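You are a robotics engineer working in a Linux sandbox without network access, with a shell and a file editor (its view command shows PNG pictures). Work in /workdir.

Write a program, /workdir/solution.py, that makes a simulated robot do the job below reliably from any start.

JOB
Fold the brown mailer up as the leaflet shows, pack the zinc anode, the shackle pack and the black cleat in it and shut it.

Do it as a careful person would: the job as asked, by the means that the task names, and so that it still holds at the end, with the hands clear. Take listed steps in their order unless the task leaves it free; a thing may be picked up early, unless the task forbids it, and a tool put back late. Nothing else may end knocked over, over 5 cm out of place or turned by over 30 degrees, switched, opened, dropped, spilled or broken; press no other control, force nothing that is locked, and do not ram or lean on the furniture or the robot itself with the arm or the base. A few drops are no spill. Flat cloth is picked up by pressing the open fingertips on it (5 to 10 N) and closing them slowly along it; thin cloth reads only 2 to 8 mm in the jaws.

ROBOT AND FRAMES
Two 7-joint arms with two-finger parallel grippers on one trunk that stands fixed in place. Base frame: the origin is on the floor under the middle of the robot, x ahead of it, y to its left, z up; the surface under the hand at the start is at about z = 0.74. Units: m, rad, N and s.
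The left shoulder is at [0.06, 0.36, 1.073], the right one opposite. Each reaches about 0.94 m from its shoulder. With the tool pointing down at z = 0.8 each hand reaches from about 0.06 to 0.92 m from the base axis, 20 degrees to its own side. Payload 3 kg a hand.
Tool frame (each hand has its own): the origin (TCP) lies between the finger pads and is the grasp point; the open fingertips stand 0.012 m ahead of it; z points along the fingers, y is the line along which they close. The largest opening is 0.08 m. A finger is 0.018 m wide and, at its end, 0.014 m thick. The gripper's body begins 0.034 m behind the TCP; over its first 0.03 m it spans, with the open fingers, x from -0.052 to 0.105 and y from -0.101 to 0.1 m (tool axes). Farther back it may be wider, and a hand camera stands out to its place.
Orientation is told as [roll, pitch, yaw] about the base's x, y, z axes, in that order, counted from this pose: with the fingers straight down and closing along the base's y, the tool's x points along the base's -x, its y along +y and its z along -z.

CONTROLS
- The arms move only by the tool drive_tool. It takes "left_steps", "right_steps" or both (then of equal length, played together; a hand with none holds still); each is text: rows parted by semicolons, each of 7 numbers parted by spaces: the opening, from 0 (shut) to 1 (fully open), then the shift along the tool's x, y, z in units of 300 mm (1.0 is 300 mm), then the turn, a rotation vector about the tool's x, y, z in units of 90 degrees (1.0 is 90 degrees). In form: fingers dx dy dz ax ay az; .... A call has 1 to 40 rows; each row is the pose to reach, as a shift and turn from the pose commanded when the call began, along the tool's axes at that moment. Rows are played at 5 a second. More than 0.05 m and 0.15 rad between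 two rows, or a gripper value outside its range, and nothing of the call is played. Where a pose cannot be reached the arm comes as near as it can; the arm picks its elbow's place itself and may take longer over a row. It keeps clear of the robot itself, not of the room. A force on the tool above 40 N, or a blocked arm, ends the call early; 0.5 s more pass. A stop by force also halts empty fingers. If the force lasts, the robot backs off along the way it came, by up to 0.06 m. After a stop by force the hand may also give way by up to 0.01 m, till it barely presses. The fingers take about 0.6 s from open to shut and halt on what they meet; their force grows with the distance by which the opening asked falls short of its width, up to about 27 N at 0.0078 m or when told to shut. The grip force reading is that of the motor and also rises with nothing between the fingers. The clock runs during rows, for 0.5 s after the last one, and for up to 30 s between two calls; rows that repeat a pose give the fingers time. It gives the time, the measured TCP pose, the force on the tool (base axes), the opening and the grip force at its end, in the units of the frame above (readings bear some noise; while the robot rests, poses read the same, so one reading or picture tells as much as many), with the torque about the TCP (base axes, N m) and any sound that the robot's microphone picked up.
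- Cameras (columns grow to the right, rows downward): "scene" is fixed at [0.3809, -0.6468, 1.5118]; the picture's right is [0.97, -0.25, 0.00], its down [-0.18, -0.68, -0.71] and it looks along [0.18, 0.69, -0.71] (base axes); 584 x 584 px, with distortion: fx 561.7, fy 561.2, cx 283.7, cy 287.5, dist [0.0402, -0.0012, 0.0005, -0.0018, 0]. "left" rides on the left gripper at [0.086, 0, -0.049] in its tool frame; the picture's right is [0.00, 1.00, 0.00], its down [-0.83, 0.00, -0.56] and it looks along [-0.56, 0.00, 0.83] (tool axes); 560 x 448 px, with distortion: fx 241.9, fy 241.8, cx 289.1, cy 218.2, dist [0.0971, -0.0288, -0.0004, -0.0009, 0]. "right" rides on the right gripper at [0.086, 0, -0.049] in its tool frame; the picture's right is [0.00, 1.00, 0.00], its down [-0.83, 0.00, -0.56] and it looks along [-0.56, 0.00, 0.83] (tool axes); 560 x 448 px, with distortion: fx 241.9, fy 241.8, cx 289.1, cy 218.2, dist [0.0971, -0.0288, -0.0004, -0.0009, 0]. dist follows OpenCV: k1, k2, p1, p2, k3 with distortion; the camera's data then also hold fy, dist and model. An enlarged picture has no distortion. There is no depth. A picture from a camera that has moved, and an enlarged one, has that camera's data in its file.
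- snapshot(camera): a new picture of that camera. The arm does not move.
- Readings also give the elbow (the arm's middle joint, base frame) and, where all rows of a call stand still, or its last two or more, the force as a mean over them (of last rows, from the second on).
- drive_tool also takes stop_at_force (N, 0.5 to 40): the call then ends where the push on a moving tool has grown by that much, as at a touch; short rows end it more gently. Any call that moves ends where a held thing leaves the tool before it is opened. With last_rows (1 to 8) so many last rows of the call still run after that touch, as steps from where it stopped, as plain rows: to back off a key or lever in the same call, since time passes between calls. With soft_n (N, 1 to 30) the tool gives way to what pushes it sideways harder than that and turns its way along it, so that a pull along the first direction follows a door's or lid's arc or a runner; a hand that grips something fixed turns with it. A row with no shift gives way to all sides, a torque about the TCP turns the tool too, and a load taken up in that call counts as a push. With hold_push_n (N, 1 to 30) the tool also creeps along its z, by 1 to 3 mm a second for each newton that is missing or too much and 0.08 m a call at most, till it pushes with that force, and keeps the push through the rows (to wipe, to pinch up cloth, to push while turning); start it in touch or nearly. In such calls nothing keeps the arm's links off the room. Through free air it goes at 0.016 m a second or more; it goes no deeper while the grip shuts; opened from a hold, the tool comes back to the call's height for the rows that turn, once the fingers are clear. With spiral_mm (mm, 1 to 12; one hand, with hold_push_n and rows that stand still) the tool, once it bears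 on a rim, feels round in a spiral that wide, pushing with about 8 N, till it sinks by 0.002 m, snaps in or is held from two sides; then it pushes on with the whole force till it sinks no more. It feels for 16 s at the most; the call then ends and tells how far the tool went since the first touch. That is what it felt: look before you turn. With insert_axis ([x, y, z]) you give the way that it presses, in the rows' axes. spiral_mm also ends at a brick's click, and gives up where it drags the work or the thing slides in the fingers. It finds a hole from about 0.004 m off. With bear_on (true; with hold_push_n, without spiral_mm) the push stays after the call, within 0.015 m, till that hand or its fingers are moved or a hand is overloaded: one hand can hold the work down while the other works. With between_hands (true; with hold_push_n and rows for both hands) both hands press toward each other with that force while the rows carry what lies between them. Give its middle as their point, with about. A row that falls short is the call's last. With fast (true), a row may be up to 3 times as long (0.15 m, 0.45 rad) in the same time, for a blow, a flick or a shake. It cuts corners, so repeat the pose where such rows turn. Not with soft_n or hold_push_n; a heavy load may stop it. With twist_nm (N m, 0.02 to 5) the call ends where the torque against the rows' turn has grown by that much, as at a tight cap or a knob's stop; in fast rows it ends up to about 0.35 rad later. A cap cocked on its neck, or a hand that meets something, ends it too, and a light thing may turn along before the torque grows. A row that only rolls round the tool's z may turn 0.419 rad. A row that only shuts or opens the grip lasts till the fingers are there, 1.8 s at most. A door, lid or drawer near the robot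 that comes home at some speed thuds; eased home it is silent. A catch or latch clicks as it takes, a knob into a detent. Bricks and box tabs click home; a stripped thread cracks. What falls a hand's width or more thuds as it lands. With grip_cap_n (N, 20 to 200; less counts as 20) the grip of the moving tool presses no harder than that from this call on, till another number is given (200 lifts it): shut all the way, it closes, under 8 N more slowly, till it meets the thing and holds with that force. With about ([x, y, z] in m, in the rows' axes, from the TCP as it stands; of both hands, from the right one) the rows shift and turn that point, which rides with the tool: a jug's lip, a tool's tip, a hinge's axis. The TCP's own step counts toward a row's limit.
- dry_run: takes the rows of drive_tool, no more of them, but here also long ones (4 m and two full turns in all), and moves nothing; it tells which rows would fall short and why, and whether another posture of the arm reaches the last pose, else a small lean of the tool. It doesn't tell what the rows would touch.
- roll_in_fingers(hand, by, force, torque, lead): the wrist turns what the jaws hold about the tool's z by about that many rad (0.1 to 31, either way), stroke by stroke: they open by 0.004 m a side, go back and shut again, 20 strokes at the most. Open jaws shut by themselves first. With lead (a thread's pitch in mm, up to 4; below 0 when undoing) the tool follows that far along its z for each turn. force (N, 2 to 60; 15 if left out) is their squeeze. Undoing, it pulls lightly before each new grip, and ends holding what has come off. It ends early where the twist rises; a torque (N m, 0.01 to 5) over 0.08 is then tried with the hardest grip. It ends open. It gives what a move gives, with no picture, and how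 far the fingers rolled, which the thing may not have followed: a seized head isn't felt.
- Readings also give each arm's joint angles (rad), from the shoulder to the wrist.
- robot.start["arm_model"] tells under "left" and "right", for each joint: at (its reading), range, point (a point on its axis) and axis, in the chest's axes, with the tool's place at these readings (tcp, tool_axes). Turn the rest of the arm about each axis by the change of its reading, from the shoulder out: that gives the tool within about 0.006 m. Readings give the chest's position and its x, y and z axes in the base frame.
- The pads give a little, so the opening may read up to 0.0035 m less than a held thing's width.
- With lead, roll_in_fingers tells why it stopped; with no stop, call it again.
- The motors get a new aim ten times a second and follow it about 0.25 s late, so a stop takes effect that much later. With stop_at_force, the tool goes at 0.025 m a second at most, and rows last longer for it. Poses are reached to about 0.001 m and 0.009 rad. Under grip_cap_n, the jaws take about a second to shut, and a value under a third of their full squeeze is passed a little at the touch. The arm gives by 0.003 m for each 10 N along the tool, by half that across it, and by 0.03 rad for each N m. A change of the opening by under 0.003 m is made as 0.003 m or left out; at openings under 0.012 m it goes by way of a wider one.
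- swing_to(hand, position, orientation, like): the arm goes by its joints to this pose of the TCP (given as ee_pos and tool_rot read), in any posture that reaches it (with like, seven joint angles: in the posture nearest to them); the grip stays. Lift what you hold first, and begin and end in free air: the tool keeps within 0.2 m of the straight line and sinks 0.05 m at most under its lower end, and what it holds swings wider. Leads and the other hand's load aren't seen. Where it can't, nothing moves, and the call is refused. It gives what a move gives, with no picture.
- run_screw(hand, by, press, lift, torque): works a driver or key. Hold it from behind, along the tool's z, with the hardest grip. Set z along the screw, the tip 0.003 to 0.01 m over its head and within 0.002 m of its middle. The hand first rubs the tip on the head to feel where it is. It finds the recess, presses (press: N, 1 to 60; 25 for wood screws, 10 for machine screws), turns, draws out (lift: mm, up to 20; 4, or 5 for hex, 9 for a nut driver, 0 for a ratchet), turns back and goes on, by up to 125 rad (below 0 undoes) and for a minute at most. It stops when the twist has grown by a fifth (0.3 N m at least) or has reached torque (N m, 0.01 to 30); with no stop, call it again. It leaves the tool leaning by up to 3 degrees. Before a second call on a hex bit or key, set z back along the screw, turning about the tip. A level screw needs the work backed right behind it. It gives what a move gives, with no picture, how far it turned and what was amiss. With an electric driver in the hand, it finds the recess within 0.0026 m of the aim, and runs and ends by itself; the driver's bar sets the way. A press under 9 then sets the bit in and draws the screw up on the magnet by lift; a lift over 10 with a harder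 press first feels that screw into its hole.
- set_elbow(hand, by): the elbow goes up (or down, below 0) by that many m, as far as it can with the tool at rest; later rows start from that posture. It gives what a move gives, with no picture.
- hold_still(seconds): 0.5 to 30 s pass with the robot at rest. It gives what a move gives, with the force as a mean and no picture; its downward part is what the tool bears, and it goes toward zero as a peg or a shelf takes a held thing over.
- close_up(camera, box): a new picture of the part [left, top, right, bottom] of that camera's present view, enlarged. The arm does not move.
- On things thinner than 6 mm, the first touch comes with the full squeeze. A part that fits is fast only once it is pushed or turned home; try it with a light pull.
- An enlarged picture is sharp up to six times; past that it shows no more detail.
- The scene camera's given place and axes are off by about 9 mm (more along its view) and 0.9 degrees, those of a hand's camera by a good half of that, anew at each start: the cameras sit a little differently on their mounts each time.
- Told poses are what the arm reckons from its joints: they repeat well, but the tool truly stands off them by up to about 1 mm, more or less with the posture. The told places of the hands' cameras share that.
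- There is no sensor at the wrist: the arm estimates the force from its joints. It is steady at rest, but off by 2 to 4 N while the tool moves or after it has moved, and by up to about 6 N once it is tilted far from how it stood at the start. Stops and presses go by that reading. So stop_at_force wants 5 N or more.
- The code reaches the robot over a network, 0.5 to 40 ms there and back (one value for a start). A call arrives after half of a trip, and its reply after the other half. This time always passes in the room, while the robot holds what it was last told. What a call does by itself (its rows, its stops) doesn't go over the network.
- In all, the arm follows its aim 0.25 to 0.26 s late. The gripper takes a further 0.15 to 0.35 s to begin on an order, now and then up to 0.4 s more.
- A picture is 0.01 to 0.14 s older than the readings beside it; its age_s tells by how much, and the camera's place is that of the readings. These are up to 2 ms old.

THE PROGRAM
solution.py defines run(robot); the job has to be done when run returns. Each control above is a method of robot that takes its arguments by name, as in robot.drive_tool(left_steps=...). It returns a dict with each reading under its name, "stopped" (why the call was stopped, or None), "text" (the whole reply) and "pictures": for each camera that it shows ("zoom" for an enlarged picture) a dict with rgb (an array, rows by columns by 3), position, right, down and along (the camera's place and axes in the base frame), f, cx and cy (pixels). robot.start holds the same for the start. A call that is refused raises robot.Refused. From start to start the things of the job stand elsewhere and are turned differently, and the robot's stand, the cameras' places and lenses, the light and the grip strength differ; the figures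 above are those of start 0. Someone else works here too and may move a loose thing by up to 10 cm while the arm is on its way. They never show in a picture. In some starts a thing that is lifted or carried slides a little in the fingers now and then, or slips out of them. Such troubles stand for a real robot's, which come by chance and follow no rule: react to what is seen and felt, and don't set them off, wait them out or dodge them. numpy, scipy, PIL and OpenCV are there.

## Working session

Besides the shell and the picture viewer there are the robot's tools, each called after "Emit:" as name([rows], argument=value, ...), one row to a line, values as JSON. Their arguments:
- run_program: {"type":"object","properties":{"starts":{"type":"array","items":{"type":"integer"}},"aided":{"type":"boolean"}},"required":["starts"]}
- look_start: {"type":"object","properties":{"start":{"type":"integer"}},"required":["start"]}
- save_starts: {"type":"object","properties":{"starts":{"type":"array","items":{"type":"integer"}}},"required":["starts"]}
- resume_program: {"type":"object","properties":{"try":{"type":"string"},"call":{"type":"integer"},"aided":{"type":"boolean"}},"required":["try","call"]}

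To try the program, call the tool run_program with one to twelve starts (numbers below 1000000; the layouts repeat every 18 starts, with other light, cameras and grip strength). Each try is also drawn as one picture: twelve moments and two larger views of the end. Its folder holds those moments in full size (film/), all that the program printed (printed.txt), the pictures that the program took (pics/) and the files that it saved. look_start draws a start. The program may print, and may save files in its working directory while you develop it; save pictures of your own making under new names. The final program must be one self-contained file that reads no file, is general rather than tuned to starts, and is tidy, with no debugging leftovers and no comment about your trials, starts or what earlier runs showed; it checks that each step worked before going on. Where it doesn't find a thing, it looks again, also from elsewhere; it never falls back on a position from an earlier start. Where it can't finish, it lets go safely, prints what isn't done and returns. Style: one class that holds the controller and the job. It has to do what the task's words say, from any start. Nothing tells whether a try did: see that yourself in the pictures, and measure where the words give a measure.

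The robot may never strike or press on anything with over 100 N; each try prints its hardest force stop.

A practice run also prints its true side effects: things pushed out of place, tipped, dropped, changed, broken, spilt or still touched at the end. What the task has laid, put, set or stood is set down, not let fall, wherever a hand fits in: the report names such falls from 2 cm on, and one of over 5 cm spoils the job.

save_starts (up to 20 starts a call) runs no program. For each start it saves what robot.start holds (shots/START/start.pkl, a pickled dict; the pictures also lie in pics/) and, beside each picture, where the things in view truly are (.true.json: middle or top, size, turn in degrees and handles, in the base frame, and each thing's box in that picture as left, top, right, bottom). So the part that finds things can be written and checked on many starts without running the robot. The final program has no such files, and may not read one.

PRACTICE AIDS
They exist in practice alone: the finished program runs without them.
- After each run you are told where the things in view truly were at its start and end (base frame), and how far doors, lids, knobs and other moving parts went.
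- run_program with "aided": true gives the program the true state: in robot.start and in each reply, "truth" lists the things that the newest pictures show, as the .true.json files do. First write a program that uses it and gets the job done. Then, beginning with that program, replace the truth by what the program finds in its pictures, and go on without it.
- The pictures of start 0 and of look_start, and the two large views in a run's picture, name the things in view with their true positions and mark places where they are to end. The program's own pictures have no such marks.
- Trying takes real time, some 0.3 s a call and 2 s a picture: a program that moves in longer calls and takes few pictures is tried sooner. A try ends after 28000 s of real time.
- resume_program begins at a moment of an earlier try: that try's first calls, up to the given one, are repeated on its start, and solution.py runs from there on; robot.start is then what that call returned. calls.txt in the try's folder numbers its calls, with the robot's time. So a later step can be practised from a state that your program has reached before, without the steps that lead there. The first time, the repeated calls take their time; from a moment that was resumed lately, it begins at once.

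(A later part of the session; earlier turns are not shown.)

```bash
cd /workdir; cut -c1-200 runs/052_start44/log.txt | grep -v "ear [0-9]\|front [0-9]\|back [0-9]\| off \|wing [0-9]\|behind\|STATE" | sed 's/ | l(.*//'
```

```text
#17 survey 0.86 edge 0.3290 mat [-0.406  0.33 ] mounts [-14.288  -3.174  -3.09    1.397  -2.052  -3.076] [ 3.287 -1.28   7.042  1.936  0.041 -5.707] t29  | d(0.3 0.1 0) 0.2 t0 at [ 0.606 -0.002] 105.8
#17 spot zinc anode 0.98 [  0.632   0.294 150.   ] t29 true [0.631, 0.295, 0.748] 150.0 | d(0.3 0.1 0) 0.2 t0
#17 spot shackle pack 0.92 [ 0.416 -0.357 70.   ] t29 true [0.416, -0.361, 0.748] 68.0 | d(0.3 0.1 0) 0.2 t0
#17 spot black cleat 0.99 [ 0.425  0.161 80.   ] t29 true [0.418, 0.168, 0.748] 71.0 | d(0.3 0.1 0) 0.2 t0
#20 found black cleat 0.95 [ 0.418  0.167 70.942] t39 true [0.418, 0.168, 0.748] 71.0 | d(0.3 0.1 0) 0.2 t0
#23 gripped 0.0133 t44  | d(0.3 0.1 0) 0.2 t0
#27 parked black cleat [0.42 0.27 0.  ] t51 true [0.419, 0.27, 0.748] 0.0 | d(0.3 0.1 0) 0.2 t0
#37 located 0.82 t85  | d(-0.5 0.5 1) -0.3 t0 at [0.479 0.029] -164.7
#47 located 0.72 t114  | d(0.9 -1.6 1) -0.4 t0 at [ 0.398 -0.019] -91.6
#55 under t132  | d(0.8 1.4 0) 0.6 t0
#60 held t156 Fw=141 LFe=-12 RFe=-12 | d(1.8 4.4 0) 0.6 t0
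#61 front done t158 Fw=84 | d(1.8 4.4 0) 0.6 t0
#67 located 1.00 t172 Fw=84 | d(0.7 -0.2 0) -0.1 t0 at [ 0.401 -0.02 ] -90.9
#75 carried t195 Fw=84 | d(0.0 0.0 1) -0.2 t0
#82 carried t211 Fw=84 | d(0.0 0.0 1) 0.0 t0
#85 located 1.00 t217 Fw=84 | d(-0.1 1.4 1) 0.1 t0 at [ 0.544 -0.02 ] 69.9
#93 under t235 Fw=83 | d(3.0 -7.0 1) 2.1 t0
#99 held t260 Bw=137 Fw=83 LBe=-3 lid=6 RBe=-3 | d(2.6 -14.6 1) 4.1 t0
#100 back done t264 Bw=79 Fw=83 | d(2.9 -15.6 1) 4.1 t0
#106 located 1.00 t279 Bw=78 Fw=83 | d(-0.6 1.3 0) -0.4 t0 at [ 0.56  -0.023] 74.4
#113 carried t301 Bw=71 Fw=84 | d(-1.5 0.6 0) 0.1 t0
#120 carried t316 Bw=70 Fw=84 | d(-1.0 0.0 0) 0.0 t0
#123 located 1.00 t323 Bw=70 Fw=84 | d(0.4 -0.9 0) 0.2 t0 at [ 0.541 -0.019] -90.2
#140 ear done t359 Fw=90 RBe=81 | d(-0.6 0.1 1) 0.2 t0
#150 ear done t379 Fw=90 RBe=80 RFe=87 | d(-0.6 0.1 1) 0.2 t0
#170 ear done t422 Fw=90 LBe=81 RBe=80 RFe=86 | d(0.4 0.1 1) 0.2 t0
#180 ear done t442 Fw=90 LBe=81 LFe=86 RBe=80 RFe=86 | d(0.4 0.1 1) 0.2 t0
#182 tilted t446 Bw=70 Fw=90 LBe=81 LFe=86 RBe=80 RFe=86 | d(1.4 5.1 23) 0.2 t24
#185 under t453 Bw=69 Fw=90 LFe=86 RBe=80 RFe=86 | d(3.4 5.1 23) 0.2 t24
#186 flap 40 t456 Bw=68 Fw=91 LBe=81 LFe=86 Liw=12 Low=22 Lwt=15 RBe=80 RFe=86 | d(1.4 4.1 23) 0.2 t24
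#187 level t458 Bw=68 Fw=89 LBe=81 LFe=85 Liw=7 Low=34 Lwt=10 RBe=80 RFe=86 | d(2.4 2.1 1) -0.8 t0
#188 flap 90 t461 Fw=90 LBe=87 LFe=89 Liw=6 Low=84 Lwt=8 RBe=80 RFe=86 | d(1.4 0.1 1) 0.2 t0
#190 flap 38 t466 Bw=69 Fw=90 LBe=81 LFe=86 Low=43 Lwt=3 RBe=80 RFe=86 | d(0.4 0.1 1) 0.2 t0
#193 at lid t470 Bw=69 LBe=81 LFe=86 Low=43 Lwt=3 RBe=80 | d(1.4 0.1 0) 0.2 t0
#194 lid gripped 0.0027 t472 Bw=75 LBe=81 LFe=86 Low=43 Lwt=3 RBe=80 | d(0.4 -0.9 1) -0.8 t0
#195 upright t474 Bw=87 LBe=82 LFe=86 Low=41 Lwt=3 lid=3 RBe=80 | d(0.4 -0.9 1) 0.2 t0
#196 flap 70 t477 Bw=87 LBe=87 LFe=86 Low=67 Lwt=3 lid=3 RBe=80 | d(1.4 -1.9 1) 0.2 t0
#197 turned t482 Bw=87 LBe=89 LFe=88 Liw=5 Low=84 Lwt=7 lid=3 RBe=80 | d(0.4 -0.9 1) -0.8 t0
#198 rolled t489 Bw=87 Fw=84 LBe=90 LFe=90 Liw=68 Low=90 Lwt=92 lid=3 | d(1.4 -1.9 0) 0.2 t0
#199 eased g0.0207 z0.0282 3N t491 Bw=87 Fw=84 LBe=89 LFe=89 Liw=72 Low=89 Lwt=92 lid=3 | d(-0.6 -1.9 1) 0.2 t0
#201 closed g0.0105 z0.0292 6N t493 Bw=87 Fw=84 LBe=90 LFe=90 Liw=108 Low=90 Lwt=69 lid=3 | d(-1.6 -1.9 1) 0.2 t0
#202 !! stopped in row 2 (left hand): the held thing left the tool; the commanded pose is now the measured one  
#203 lower g0.0109 z0.0256 3N t496 Bw=87 Fw=84 LBe=90 LFe=90 Liw=108 Low=90 Lwt=69 lid=3 | d(-0.6 -2.9 0) 0.2 t0
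#204 pressed g0.0112 z0.0220 4N t498 Bw=88 Fw=84 LBe=90 LFe=90 Liw=108 Low=90 Lwt=70 lid=3 | d(-0.6 -1.9 1) 0.2 t0
#205 eased g0.0201 z0.0280 1N t499 Bw=89 Fw=84 LBe=89 LFe=89 Liw=96 Low=89 Lwt=71 lid=3 | d(-0.6 -2.9 3) 0.2 t2
#207 closed g0.0095 z0.0284 3N t502 Bw=89 Fw=84 LBe=90 LFe=90 Liw=102 Low=90 Lwt=78 | d(0.4 -0.9 1) 0.2 t0
#208 !!   ['heard: click, click']
#208 lower g0.0095 z0.0260 3N t503 Bw=89 Fw=84 LBe=90 LFe=90 Liw=100 Low=90 Lwt=80 | d(0.4 -0.9 1) 0.2 t0
#209 pressed g0.0095 z0.0208 3N t504 Bw=89 Fw=88 LBe=90 LFe=90 Liw=99 Low=90 Lwt=81 | d(0.4 -0.9 1) 0.2 t0
#212 side done t509 Bw=89 Fw=88 RBe=80 RFe=86 | d(-0.6 -0.9 1) 0.2 t0
#217 located 1.00 t517 Bw=89 Fw=88 LBe=90 Liw=98 Low=90 Lwt=81 RBe=80 | d(-0.0 -0.2 0) -0.1 t0 at [ 0.54  -0.018] -89.9
#223 tilted t531 Bw=89 Fw=90 LBe=90 LFe=90 Liw=98 Low=90 Lwt=81 RBe=80 RFe=86 | d(-0.0 4.8 23) -0.1 t24
#226 under t536 Bw=89 Fw=90 LBe=90 LFe=90 Liw=98 Low=90 Lwt=81 | d(-3.0 6.8 23) -0.1 t24
#227 flap 40 t538 Bw=89 Fw=91 LBe=90 LFe=90 Liw=98 Low=90 Lwt=81 RFe=86 Riw=13 Row=23 Rwt=14 | d(-1.0 4.8 23) -1.1 t23
#228 level t540 Bw=88 Fw=89 LBe=90 LFe=90 Liw=98 Low=90 Lwt=81 RFe=86 Riw=8 Row=35 Rwt=9 | d(-2.0 2.8 1) 0.9 t1
#229 flap 70 t543 Fw=89 LBe=90 LFe=90 Liw=98 Low=90 Lwt=81 RFe=87 Riw=6 Row=65 Rwt=7 | d(-0.0 0.8 1) -0.1 t0
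#230 turned t548 Fw=90 LBe=90 LFe=90 Liw=98 Low=90 Lwt=81 RFe=89 Riw=5 Row=86 Rwt=5 | d(-1.0 0.8 1) -0.1 t0
#231 rolled t556 Fw=90 LBe=90 LFe=90 Liw=98 Low=90 Lwt=81 RBe=90 RFe=90 Riw=57 Row=90 Rwt=99 | d(-0.0 -0.2 1) -0.1 t0
#232 eased g0.0218 z0.0278 10N t557 Fw=90 LBe=90 LFe=90 Liw=98 Low=90 Lwt=81 RBe=89 RFe=89 Riw=64 Row=89 Rwt=98 | d(2.0 -0.2 1) -0.1 t0
#234 closed g0.0122 z0.0300 10N t560 Fw=90 LBe=90 LFe=90 Liw=98 Low=90 Lwt=81 RBe=90 RFe=90 Riw=104 Row=90 Rwt=71 | d(1.0 0.8 1) -0.1 t0
#235 lower g0.0122 z0.0299 10N t561 Fw=90 LBe=90 LFe=90 Liw=98 Low=90 Lwt=81 RBe=90 RFe=90 Riw=104 Row=90 Rwt=70 | d(1.0 0.8 1) -0.1 t0
#236 pressed g0.0116 z0.0236 7N t562 Fw=90 LBe=90 LFe=90 Liw=98 Low=90 Lwt=81 RBe=90 RFe=90 Riw=107 Row=90 Rwt=70 | d(1.0 0.8 1) -0.1 t0
#237 eased g0.0184 z0.0282 0N t564 Fw=90 LBe=90 LFe=90 Liw=98 Low=90 Lwt=81 RBe=90 RFe=90 Riw=105 Row=90 Rwt=70 | d(-0.0 -0.2 1) -0.1 t0
#239 !! stopped in row 1 (right hand): the held thing left the tool; the commanded pose is now the measured one  
#240 !! stopped in row 1 (right hand): the held thing left the tool; the commanded pose is now the measured one  
#241 closed g0.0088 z0.0282 36N t568 Fw=90 LBe=90 LFe=90 Liw=98 Low=90 Lwt=81 RBe=90 RFe=90 Riw=109 Row=90 Rwt=71 | d(-0.0 -0.2 1) -0.1 t0
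#242 lower g0.0088 z0.0279 36N t569 Fw=90 LBe=90 LFe=90 Liw=98 Low=90 Lwt=81 RBe=90 RFe=90 Riw=109 Row=90 Rwt=71 | d(-1.0 0.8 1) -0.1 t0
#243 pressed g0.0088 z0.0278 36N t570 Fw=90 LBe=90 LFe=90 Liw=98 Low=90 Lwt=81 RBe=90 RFe=90 Riw=109 Row=90 Rwt=71 | d(-1.0 0.8 1) -0.1 t0
#244 !!   ['heard: click, click']
#244 eased g0.0201 z0.0283 0N t572 Fw=90 LBe=90 LFe=90 Liw=98 Low=90 Lwt=81 RBe=90 RFe=90 Riw=95 Row=90 Rwt=85 | d(-0.0 -0.2 1) -0.1 t0
#246 closed g0.0095 z0.0282 3N t574 Fw=90 LBe=90 LFe=90 Liw=98 Low=90 Lwt=81 RBe=90 RFe=90 Riw=95 Row=90 Rwt=85 | d(-1.0 -0.2 1) -0.1 t0
#247 lower g0.0095 z0.0257 3N t575 Fw=90 LBe=90 LFe=90 Liw=98 Low=90 Lwt=81 RBe=90 RFe=90 Riw=95 Row=90 Rwt=86 | d(-1.0 0.8 1) -0.1 t0
#248 pressed g0.0095 z0.0197 3N t576 Fw=90 LBe=90 LFe=90 Liw=98 Low=90 Lwt=81 RBe=90 RFe=90 Riw=94 Row=90 Rwt=86 | d(-1.0 -0.2 1) -0.1 t0
#251 side done t581 Bw=89 Fw=90 LBe=90 LFe=90 Liw=98 Low=90 Lwt=81 RFe=90 Riw=94 | d(-0.0 0.8 1) -0.1 t0
#256 located 0.99 t589 Bw=89 Fw=90 LBe=90 Liw=98 Lwt=81 Riw=94 Rwt=85 | d(-0.1 -3.2 0) 0.1 t0 at [ 0.543 -0.018] -90.1
#260 found zinc anode 0.98 [  0.632   0.295 149.645] t596 true [0.631, 0.295, 0.748] 150.0 | d(-0.1 -3.2 0) 0.1 t0
#263 gripped 0.0330 t602 LBe=90 Liw=98 Low=90 Lwt=81 | d(-0.1 -3.2 0) 0.1 t0
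#267 lowered 0.0330 t610 Bw=89 Fw=90 LBe=90 LFe=90 Liw=98 Low=90 Lwt=81 RBe=90 Riw=94 Row=90 | d(-0.1 -3.2 0) 0.1 t0
#273 found shackle pack 0.93 [ 0.416 -0.359 67.614] t618 true [0.416, -0.361, 0.748] 68.0 | d(-0.1 -3.2 0) 0.1 t0
#276 gripped 0.0394 t623 RBe=90 RFe=90 Riw=94 Row=90 Rwt=85 | d(-0.1 -3.2 0) 0.1 t0
#280 lowered 0.0394 t632 Bw=89 Fw=90 Liw=98 Low=90 RBe=90 RFe=90 Riw=94 Row=90 Rwt=85 | d(-0.1 -3.2 0) 0.1 t0
#286 found black cleat 0.90 [ 0.42   0.269 -0.248] t640 true [0.419, 0.27, 0.748] 0.0 | d(-0.1 -3.2 0) 0.1 t0
#289 gripped 0.0133 t644 LBe=90 LFe=90 Liw=98 Low=90 Lwt=81 | d(-0.1 -3.2 0) 0.1 t0
#293 lowered 0.0133 t652 Bw=89 Fw=90 LBe=90 LFe=90 Liw=98 Low=90 Lwt=81 RBe=90 Riw=94 | d(-0.1 -3.2 0) 0.1 t0
#298 located 1.00 t660 Bw=89 Fw=90 LBe=90 Liw=98 Lwt=81 Riw=94 Rwt=85 | d(-0.5 -2.8 0) 0.7 t0 at [ 0.543 -0.019] -90.7
#303 tuck held t670 Bw=89 Lwt=81 RBe=90 RFe=90 Riw=94 Row=90 Rwt=85 | d(-0.5 -2.8 0) 0.7 t0
#311 flat 0.0116 t688 Bw=90 Fw=90 RBe=90 RFe=90 Riw=94 Rlidwg=160 Row=90 Rwt=85 | d(-1.5 1.2 1) -0.3 t0
#313 wing done t691 Bw=90 Lwt=81 RBe=90 RFe=90 Riw=94 Rlidwg=93 Row=90 Rwt=85 | d(-1.5 1.2 0) -0.3 t0
#320 tuck held t703 Bw=90 LBe=90 LFe=90 Liw=98 Low=90 Lwt=81 Rlidwg=93 Rwt=85 | d(-1.5 1.2 0) -0.3 t0
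#328 flat 0.0112 t720 Bw=90 Fw=90 LBe=90 LFe=90 Liw=98 Llidwg=162 Low=90 Lwt=81 Rlidwg=93 | d(-1.5 0.2 0) -0.3 t0
#330 wing done t723 Bw=90 LBe=90 LFe=90 Liw=98 Llidwg=94 Low=90 Lwt=81 Rlidwg=93 Rwt=85 | d(-1.5 1.2 1) -0.3 t0
#333 box held t727 Bw=90 Fw=90 LBe=90 LFe=90 Liw=98 Llidwg=94 Low=90 Lwt=81 Rlidwg=93 | d(-1.5 1.2 0) -0.3 t0
#338 tuck bent t738 Bw=89 Fw=90 LBe=90 LFe=90 Liw=98 Llidwg=94 Low=90 Lwt=81 Rlidwg=93 tuck=84 | d(-1.6 2.2 0) -0.3 t0
#341 tuck done t743 Bw=90 Fw=90 LBe=90 LFe=90 Liw=98 Llidwg=94 Low=90 Lwt=81 Rlidwg=93 tuck=46 | d(-1.6 2.2 0) -0.3 t0
#343 over tuck t748 Bw=90 Fw=90 LBe=90 LFe=90 Liw=98 Llidwg=94 Low=90 Lwt=81 Rlidwg=93 tuck=46 | d(-1.6 2.2 0) -0.3 t0
#344 lid 9 t750 Bw=91 Fw=90 LBe=90 LFe=90 Liw=98 Llidwg=94 Low=90 Lwt=81 lid=7 Rlidwg=93 tuck=56 | d(-1.6 2.2 0) -0.3 t0
#345 lid 18 t751 Bw=91 Fw=90 LBe=90 LFe=90 Liw=98 Llidwg=94 Low=90 Lwt=81 lid=15 Rlidwg=93 tuck=64 | d(-1.6 2.2 0) -0.3 t0
#346 lid 28 t753 Bw=91 Fw=90 LBe=90 LFe=90 Liw=98 Llidwg=94 Low=90 Lwt=81 lid=26 Rlidwg=93 tuck=72 | d(-1.6 2.2 0) -0.3 t0
#347 lid 36 t755 Fw=90 LBe=90 LFe=90 Liw=98 Llidwg=94 Low=90 Lwt=81 lid=36 Rlidwg=93 Rwt=85 tuck=89 | d(-1.6 2.2 0) -0.3 t0
#348 lid 42 t756 Fw=90 LBe=90 LFe=90 Liw=98 Llidwg=94 Low=90 Lwt=81 lid=42 Rlidwg=93 Rwt=85 tuck=102 | d(-1.6 2.2 0) -0.3 t0
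#349 lid 48 t757 Fw=90 LBe=90 LFe=90 Liw=98 Llidwg=94 Low=90 Lwt=81 lid=51 Rlidwg=93 Rwt=85 tuck=111 | d(-1.6 2.2 0) -0.3 t0
#350 lid 56 t758 Fw=90 LBe=90 LFe=90 Liw=98 Llidwg=94 Low=90 Lwt=81 lid=58 Rlidwg=93 Rwt=85 tuck=114 | d(-1.6 2.2 0) -0.3 t0
#351 lid 65 t759 Bw=90 Fw=90 LBe=90 LFe=90 Liw=98 Llidwg=94 Low=90 Lwt=81 lid=67 Rlidwg=93 tuck=115 | d(-0.6 2.2 0) -0.3 t0
#352 shut 70 t761 Fw=89 LBe=90 LFe=90 Liw=98 Llidwg=94 Low=90 Lwt=81 lid=65 Rlidwg=93 Rwt=85 tuck=105 | d(1.5 -4.8 0) -3.3 t0
#353 shut 80 t762 Fw=89 LBe=90 LFe=90 Liw=98 Llidwg=94 Low=90 Lwt=81 lid=76 Rlidwg=93 Rwt=85 tuck=100 | d(1.5 -4.8 0) -3.3 t0
#354 shut 90 t762 Fw=89 LBe=90 LFe=90 Liw=98 Llidwg=94 Low=90 Lwt=81 lid=88 Rlidwg=93 Rwt=85 tuck=92 | d(1.5 -4.8 0) -3.3 t0
#356 lifted t767 Fw=89 LBe=90 LFe=90 Liw=98 Llidwg=94 Low=90 Lwt=81 lid=88 Rlidwg=93 Rwt=85 tuck=92 | d(1.5 -4.8 0) -3.3 t0
#359 pressed t776 Fw=89 LBe=90 LFe=90 Liw=98 Llidwg=94 Low=90 Lwt=81 lid=90 Rlidwg=93 Rwt=85 tuck=89 | d(1.5 -4.8 0) -3.3 t0
#360 shut t777 Fw=89 LBe=90 LFe=90 Liw=98 Llidwg=94 Low=90 Lwt=81 lid=90 Rlidwg=93 Rwt=85 tuck=89 | d(1.5 -4.8 0) -3.3 t0
#364 located 1.00 t786 Bw=91 Fw=89 LBe=90 Liw=98 Llidwg=94 Lwt=81 lid=90 Riw=95 Rlidwg=93 Rwt=85 tuck=89 | d(-0.0 -0.6 0) 0.1 t0 at [ 0.539 -0.02 ] -94.1
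```

```bash
cd /workdir; for k in 39 36 50; do echo == $k; grep -n '!!\|RETRY\|located\|survey' runs/052_start$k/log.txt | cut -c1-250 | sed 's/ | l(.*//; s/[LRFB][A-Za-z]*=[-0-9]* //g'; tail -n 12 runs/052_start$k/log.txt | grep -v STATE | cut -c1-260; done
```

```text
== 39
1:#17 survey 0.88 edge 0.2780 mat [-0.406  0.33 ] mounts [-8.247 -5.494 13.419  1.726 -0.915 -7.533] [-3.016 -3.367  1.087 -0.961 -5.318 -2.084] t29  | d(1.8 -0.6 0) 0.4 t0 at [ 0.501 -0.052] -16.4
14:#59 located 0.73 t117  | d(1.1 -0.2 1) -0.4 t0 at [ 0.346 -0.018] -88.6
24:#79 located 1.00 t177 | d(1.2 0.8 1) -0.1 t0 at [ 0.349 -0.019] -87.9
27:#97 located 1.00 t221 | d(-1.4 0.3 1) -0.1 t0 at [ 0.526 -0.017] 70.1
37:#118 located 1.00 t282 | d(-0.3 0.2 1) -0.4 t0 at [ 0.542 -0.02 ] 74.4
40:#136 located 1.00 t326 | d(0.9 0.2 0) -0.1 t0 at [ 0.54  -0.018] -89.9
83:#213 !! stopped in row 1 (left hand): the held thing left the tool; the commanded pose is now the measured one  
84:#215 !! stopped in row 1 (left hand): the held thing left the tool; the commanded pose is now the measured one  
86:#217 !!   ['heard: click, click']
90:#226 located 1.00 t512 | d(-0.5 0.6 0) -0.3 t0 at [ 0.537 -0.018] -89.7
#260 pressed g0.0086 z0.0188 0N t576 Fw=90 LBe=90 LFe=90 Liw=96 Low=90 Lwt=84 RBe=80 RFe=87 Row=6 | d(0.5 0.5 3) -0.3 t2 | l(-1 0 2) r(-2 -0 0)
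#261 eased g0.0184 z0.0276 0N t577 Fw=90 LBe=90 LFe=90 Liw=96 Low=90 Lwt=84 RBe=80 RFe=87 Row=6 | d(0.5 0.5 4) -0.3 t2 | l(-1 1 1) r(-2 0 -1)
#263 closed g0.0090 z0.0277 0N t580 Fw=90 LBe=90 LFe=90 Liw=96 Low=90 Lwt=84 RBe=80 RFe=87 Row=6 | d(0.5 0.5 4) -0.3 t2 | l(-1 1 2) r(-2 1 -1)
#264 lower g0.0090 z0.0238 0N t581 Fw=90 LBe=90 LFe=90 Liw=96 Low=90 Lwt=84 RBe=80 RFe=87 Row=6 | d(0.5 0.5 4) -0.3 t2 | l(-1 1 2) r(-1 0 -1)
#265 pressed g0.0090 z0.0180 0N t582 Fw=90 LBe=90 LFe=90 Liw=96 Low=90 Lwt=84 RBe=80 RFe=87 Row=6 | d(0.5 0.5 3) -0.3 t2 | l(-1 0 2) r(-0 0 -1)
#266 eased g0.0209 z0.0282 0N t584 Fw=90 LBe=90 LFe=90 Liw=96 Low=90 Lwt=84 RBe=80 RFe=87 Row=6 | d(0.5 0.5 3) -0.3 t2 | l(-1 1 2) r(-0 0 -2)
#268 closed g0.0101 z0.0281 0N t587 Fw=90 LBe=90 LFe=90 Liw=96 Low=90 Lwt=84 RBe=80 RFe=87 Row=6 | d(0.5 0.5 3) -0.3 t2 | l(-1 0 2) r(-1 1 -0)
#269 lower g0.0101 z0.0241 0N t588 Fw=90 LBe=90 LFe=90 Liw=96 Low=90 Lwt=84 RBe=80 RFe=87 Row=6 | d(0.5 0.5 3) -0.3 t2 | l(-1 0 2) r(0 1 -0)
#270 pressed g0.0101 z0.0184 0N t589 Fw=90 LBe=90 LFe=90 Liw=96 Low=90 Lwt=84 RBe=80 RFe=86 Row=6 | d(0.5 0.5 3) -0.3 t2 | l(-1 1 2) r(0 0 -0)
FAILED a side wall did not lock
#275 end t591 Bw=88 Fw=90 LBe=90 Liw=96 Low=90 Lwt=84 RBe=80 RFe=86 Row=6 | d(0.5 0.5 3) -0.3 t2 | l(-1 1 1) r(0 0 -1) [ 0.3  0.5  0.3  2.3  1.6  0.5 -2.5] [ 0.8  0.4 -0.3  2.3  0.2  0.5  0.3]
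== 36
1:#17 survey 0.89 edge 0.3780 mat [-0.408  0.33 ] mounts [ 0.998  3.124  3.935 -0.211 -1.966 -1.378] [ 4.702  7.434  5.354  3.641 -4.234  1.779] t29  | d(0.8 -0.9 0) -0.3 t0 at [0.577 0.076] -166.7
14:#59 located 0.73 t124  | d(-0.4 -1.3 1) 0.1 t0 at [ 0.446 -0.02 ] -91.1
24:#79 located 1.00 t183 | d(-1.0 -1.3 1) 0.3 t0 at [ 0.451 -0.021] -90.3
27:#97 located 1.00 t228 | d(0.9 1.6 1) -0.0 t0 at [ 0.545 -0.021] 70.0
37:#118 located 1.00 t289 | d(1.0 1.2 0) -0.0 t0 at [ 0.561 -0.023] 74.0
40:#135 located 1.00 t334 | d(-1.2 -1.0 0) 0.0 t0 at [ 0.541 -0.019] -90.0
82:#211 !! stopped in row 2 (left hand): the held thing left the tool; the commanded pose is now the measured one  
84:#214 !! stopped in row 1 (left hand): the held thing left the tool; the commanded pose is now the measured one  
93:#222 !!   ['heard: click, click']
99:#230 located 1.00 t529 | d(-1.1 -0.7 0) -0.0 t0 at [ 0.541 -0.02 ] -90.0
#264 pressed g0.0085 z0.0179 0N t592 Fw=90 LBe=90 LFe=90 Liw=98 Low=90 Lwt=82 RBe=80 RFe=87 Row=21 | d(-1.1 1.3 2) -0.0 t1 | l(-1 1 -1) r(2 0 0)
#265 eased g0.0205 z0.0280 0N t594 Fw=90 LBe=90 LFe=90 Liw=98 Low=90 Lwt=82 RBe=80 RFe=87 Row=21 | d(-1.1 1.3 2) -0.0 t1 | l(-1 1 -1) r(0 -0 -2)
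#267 closed g0.0087 z0.0278 0N t597 Fw=90 LBe=90 LFe=90 Liw=98 Low=90 Lwt=82 RBe=80 RFe=87 Row=21 | d(-1.1 1.3 2) -0.0 t1 | l(-1 1 -0) r(1 1 -3)
#268 lower g0.0087 z0.0240 0N t598 Fw=90 LBe=90 LFe=90 Liw=98 Low=90 Lwt=82 RBe=80 RFe=87 Row=21 | d(-1.1 1.3 2) -0.0 t1 | l(-1 1 -0) r(1 -0 0)
#269 pressed g0.0087 z0.0182 0N t599 Fw=90 LBe=90 LFe=90 Liw=98 Low=90 Lwt=82 RBe=80 RFe=87 Row=21 | d(-1.1 1.3 2) -0.0 t1 | l(-1 1 -1) r(1 -0 -1)
#270 eased g0.0186 z0.0284 0N t600 Fw=90 LBe=90 LFe=90 Liw=98 Low=90 Lwt=82 RBe=80 RFe=87 Row=21 | d(-1.1 1.3 2) -0.0 t1 | l(-1 1 -1) r(1 1 -1)
#272 closed g0.0094 z0.0284 0N t603 Fw=90 LBe=90 LFe=90 Liw=98 Low=90 Lwt=82 RBe=80 RFe=87 Row=21 | d(-1.1 1.3 2) -0.0 t1 | l(-1 1 -1) r(1 -0 -2)
#273 lower g0.0094 z0.0243 0N t604 Fw=90 LBe=90 LFe=90 Liw=98 Low=90 Lwt=82 RBe=80 RFe=87 Row=21 | d(-1.1 1.3 2) -0.0 t1 | l(-1 1 -1) r(1 1 -2)
#274 pressed g0.0094 z0.0177 0N t605 Fw=90 LBe=90 LFe=90 Liw=98 Low=90 Lwt=82 RBe=80 RFe=87 Row=21 | d(-1.1 1.3 2) -0.0 t1 | l(-1 1 -1) r(-0 -1 -1)
FAILED a side wall did not lock
#279 end t607 Fw=90 LBe=90 Liw=98 Low=90 Lwt=82 RBe=80 RFe=87 Row=21 | d(-1.1 1.3 1) -0.0 t1 | l(-1 1 -1) r(2 -0 -2) [ 0.3  0.5  0.3  2.3  1.5  0.5 -2.5] [ 0.8  0.4 -0.3  2.3  0.2  0.5  0.3]
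== 50
1:#17 survey 0.89 edge 0.4270 mat [-0.306  0.43 ] mounts [-13.699   6.276  -8.297  -2.864  -5.816  -3.487] [-15.004  -7.165   1.896   5.949   1.721  -8.71 ] t30  | d(-0.5 0.3 0) -0.1 t0 at [0.684 0.112] -163.9
13:#48 located 0.75 t108  | d(0.2 0.4 1) -0.1 t0 at [0.493 0.05 ] -90.9
23:#68 located 1.00 t166 | d(-0.1 0.8 1) 0.3 t0 at [0.495 0.05 ] -90.3
26:#86 located 1.00 t209 | d(0.2 -0.4 1) 0.0 t0 at [0.561 0.05 ] 70.0
37:#107 located 1.00 t273 | d(-0.2 -0.5 0) -0.4 t0 at [0.571 0.048] 72.4
40:#124 located 1.00 t317 | d(0.3 0.6 0) 0.2 t0 at [0.539 0.048] -90.2
84:#202 !! stopped in row 1 (left hand): the held thing left the tool; the commanded pose is now the measured one  
91:#208 !! stopped in row 1 (left hand): the held thing left the tool; the commanded pose is now the measured one  
100:#216 !!   ['heard: click, click']
107:#224 located 1.00 t523 | d(-0.3 0.8 0) 0.4 t0 at [0.538 0.047] -90.4
116:#241 !! stopped in row 1 (right hand): the held thing left the tool; the commanded pose is now the measured one  
123:#247 !! stopped in row 1 (right hand): the held thing left the tool; the commanded pose is now the measured one  
125:#249 !!   ['heard: click, click']
135:#258 located 1.00 t592 | d(-1.6 -1.2 0) 0.2 t0 at [0.538 0.045] -90.2
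144:#294 !! stopped in row 6 (left hand): the held thing left the tool; the commanded pose is now the measured one  
146:#296 RETRY the black cleat is not in the jaws t664 true [0.51, 0.185, 0.748] 74.0 | d(-1.6 -1.2 0) 0.2 t0
149:#324 !! stopped in row 4 (left hand): the force on the tool changed by as much as was asked; the commanded pose now li  
150:#324 RETRY the fingers met something at the black cleat t719 true [0.51, 0.185, 0.748] 74.0 | d(-1.6 3.8 0) -4.8 t0
153:#332 !! stopped in row 4 (left hand): the force on the tool changed by as much as was asked; the commanded pose now li  
154:#332 RETRY the fingers met something at the black cleat t732 true [0.51, 0.186, 0.748] 75.0 | d(-1.6 4.8 0) -4.8 t0
156:#340 !! stopped in row 4 (left hand): the force on the tool changed by as much as was asked; the commanded pose now li  
157:#340 RETRY the fingers met something at the black cleat t745 true [0.51, 0.186, 0.748] 75.0 | d(-1.6 4.8 0) -4.8 t0
#324 !! stopped in row 4 (left hand): the force on the tool changed by as much as was asked; the commanded pose now li  
#324 RETRY the fingers met something at the black cleat t719 true [0.51, 0.185, 0.748] 74.0 | d(-1.6 3.8 0) -4.8 t0 | l(-1 -1 2) r(-0 -0 -1)
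#327 off left [2.5 0.1 0.5] [-0.9  0.  -0.4]
#330 found black cleat 0.92 [ 0.513  0.188 80.782] t729 true [0.51, 0.185, 0.748] 74.0 | d(-1.6 3.8 0) -4.8 t0 | l(-2 -0 0) r(-1 0 -1)
#332 !! stopped in row 4 (left hand): the force on the tool changed by as much as was asked; the commanded pose now li  
#332 RETRY the fingers met something at the black cleat t732 true [0.51, 0.186, 0.748] 75.0 | d(-1.6 4.8 0) -4.8 t0 | l(0 -1 3) r(1 -1 -2)
#338 found black cleat 0.91 [ 0.513  0.188 82.46 ] t741 true [0.51, 0.186, 0.748] 75.0 | d(-1.6 4.8 0) -4.8 t0 | l(-2 -0 1) r(-0 -1 -2)
#340 !! stopped in row 4 (left hand): the force on the tool changed by as much as was asked; the commanded pose now li  
#340 RETRY the fingers met something at the black cleat t745 true [0.51, 0.186, 0.748] 75.0 | d(-1.6 4.8 0) -4.8 t0 | l(-4 0 2) r(-0 -1 -2)
FAILED the fingers met something at the black cleat
#343 end t745 Bw=89 Fw=90 Liw=97 Llidwg=-2 Low=90 Lwt=82 Row=90 | d(-1.6 4.8 0) -4.8 t0 | l(-4 0 2) r(-0 -1 -2) [0.4 0.4 0.  2.4 0.  0.2 1.6] [-0.2 -0.5  0.3  2.6  0.2  1.  -3.2]
```

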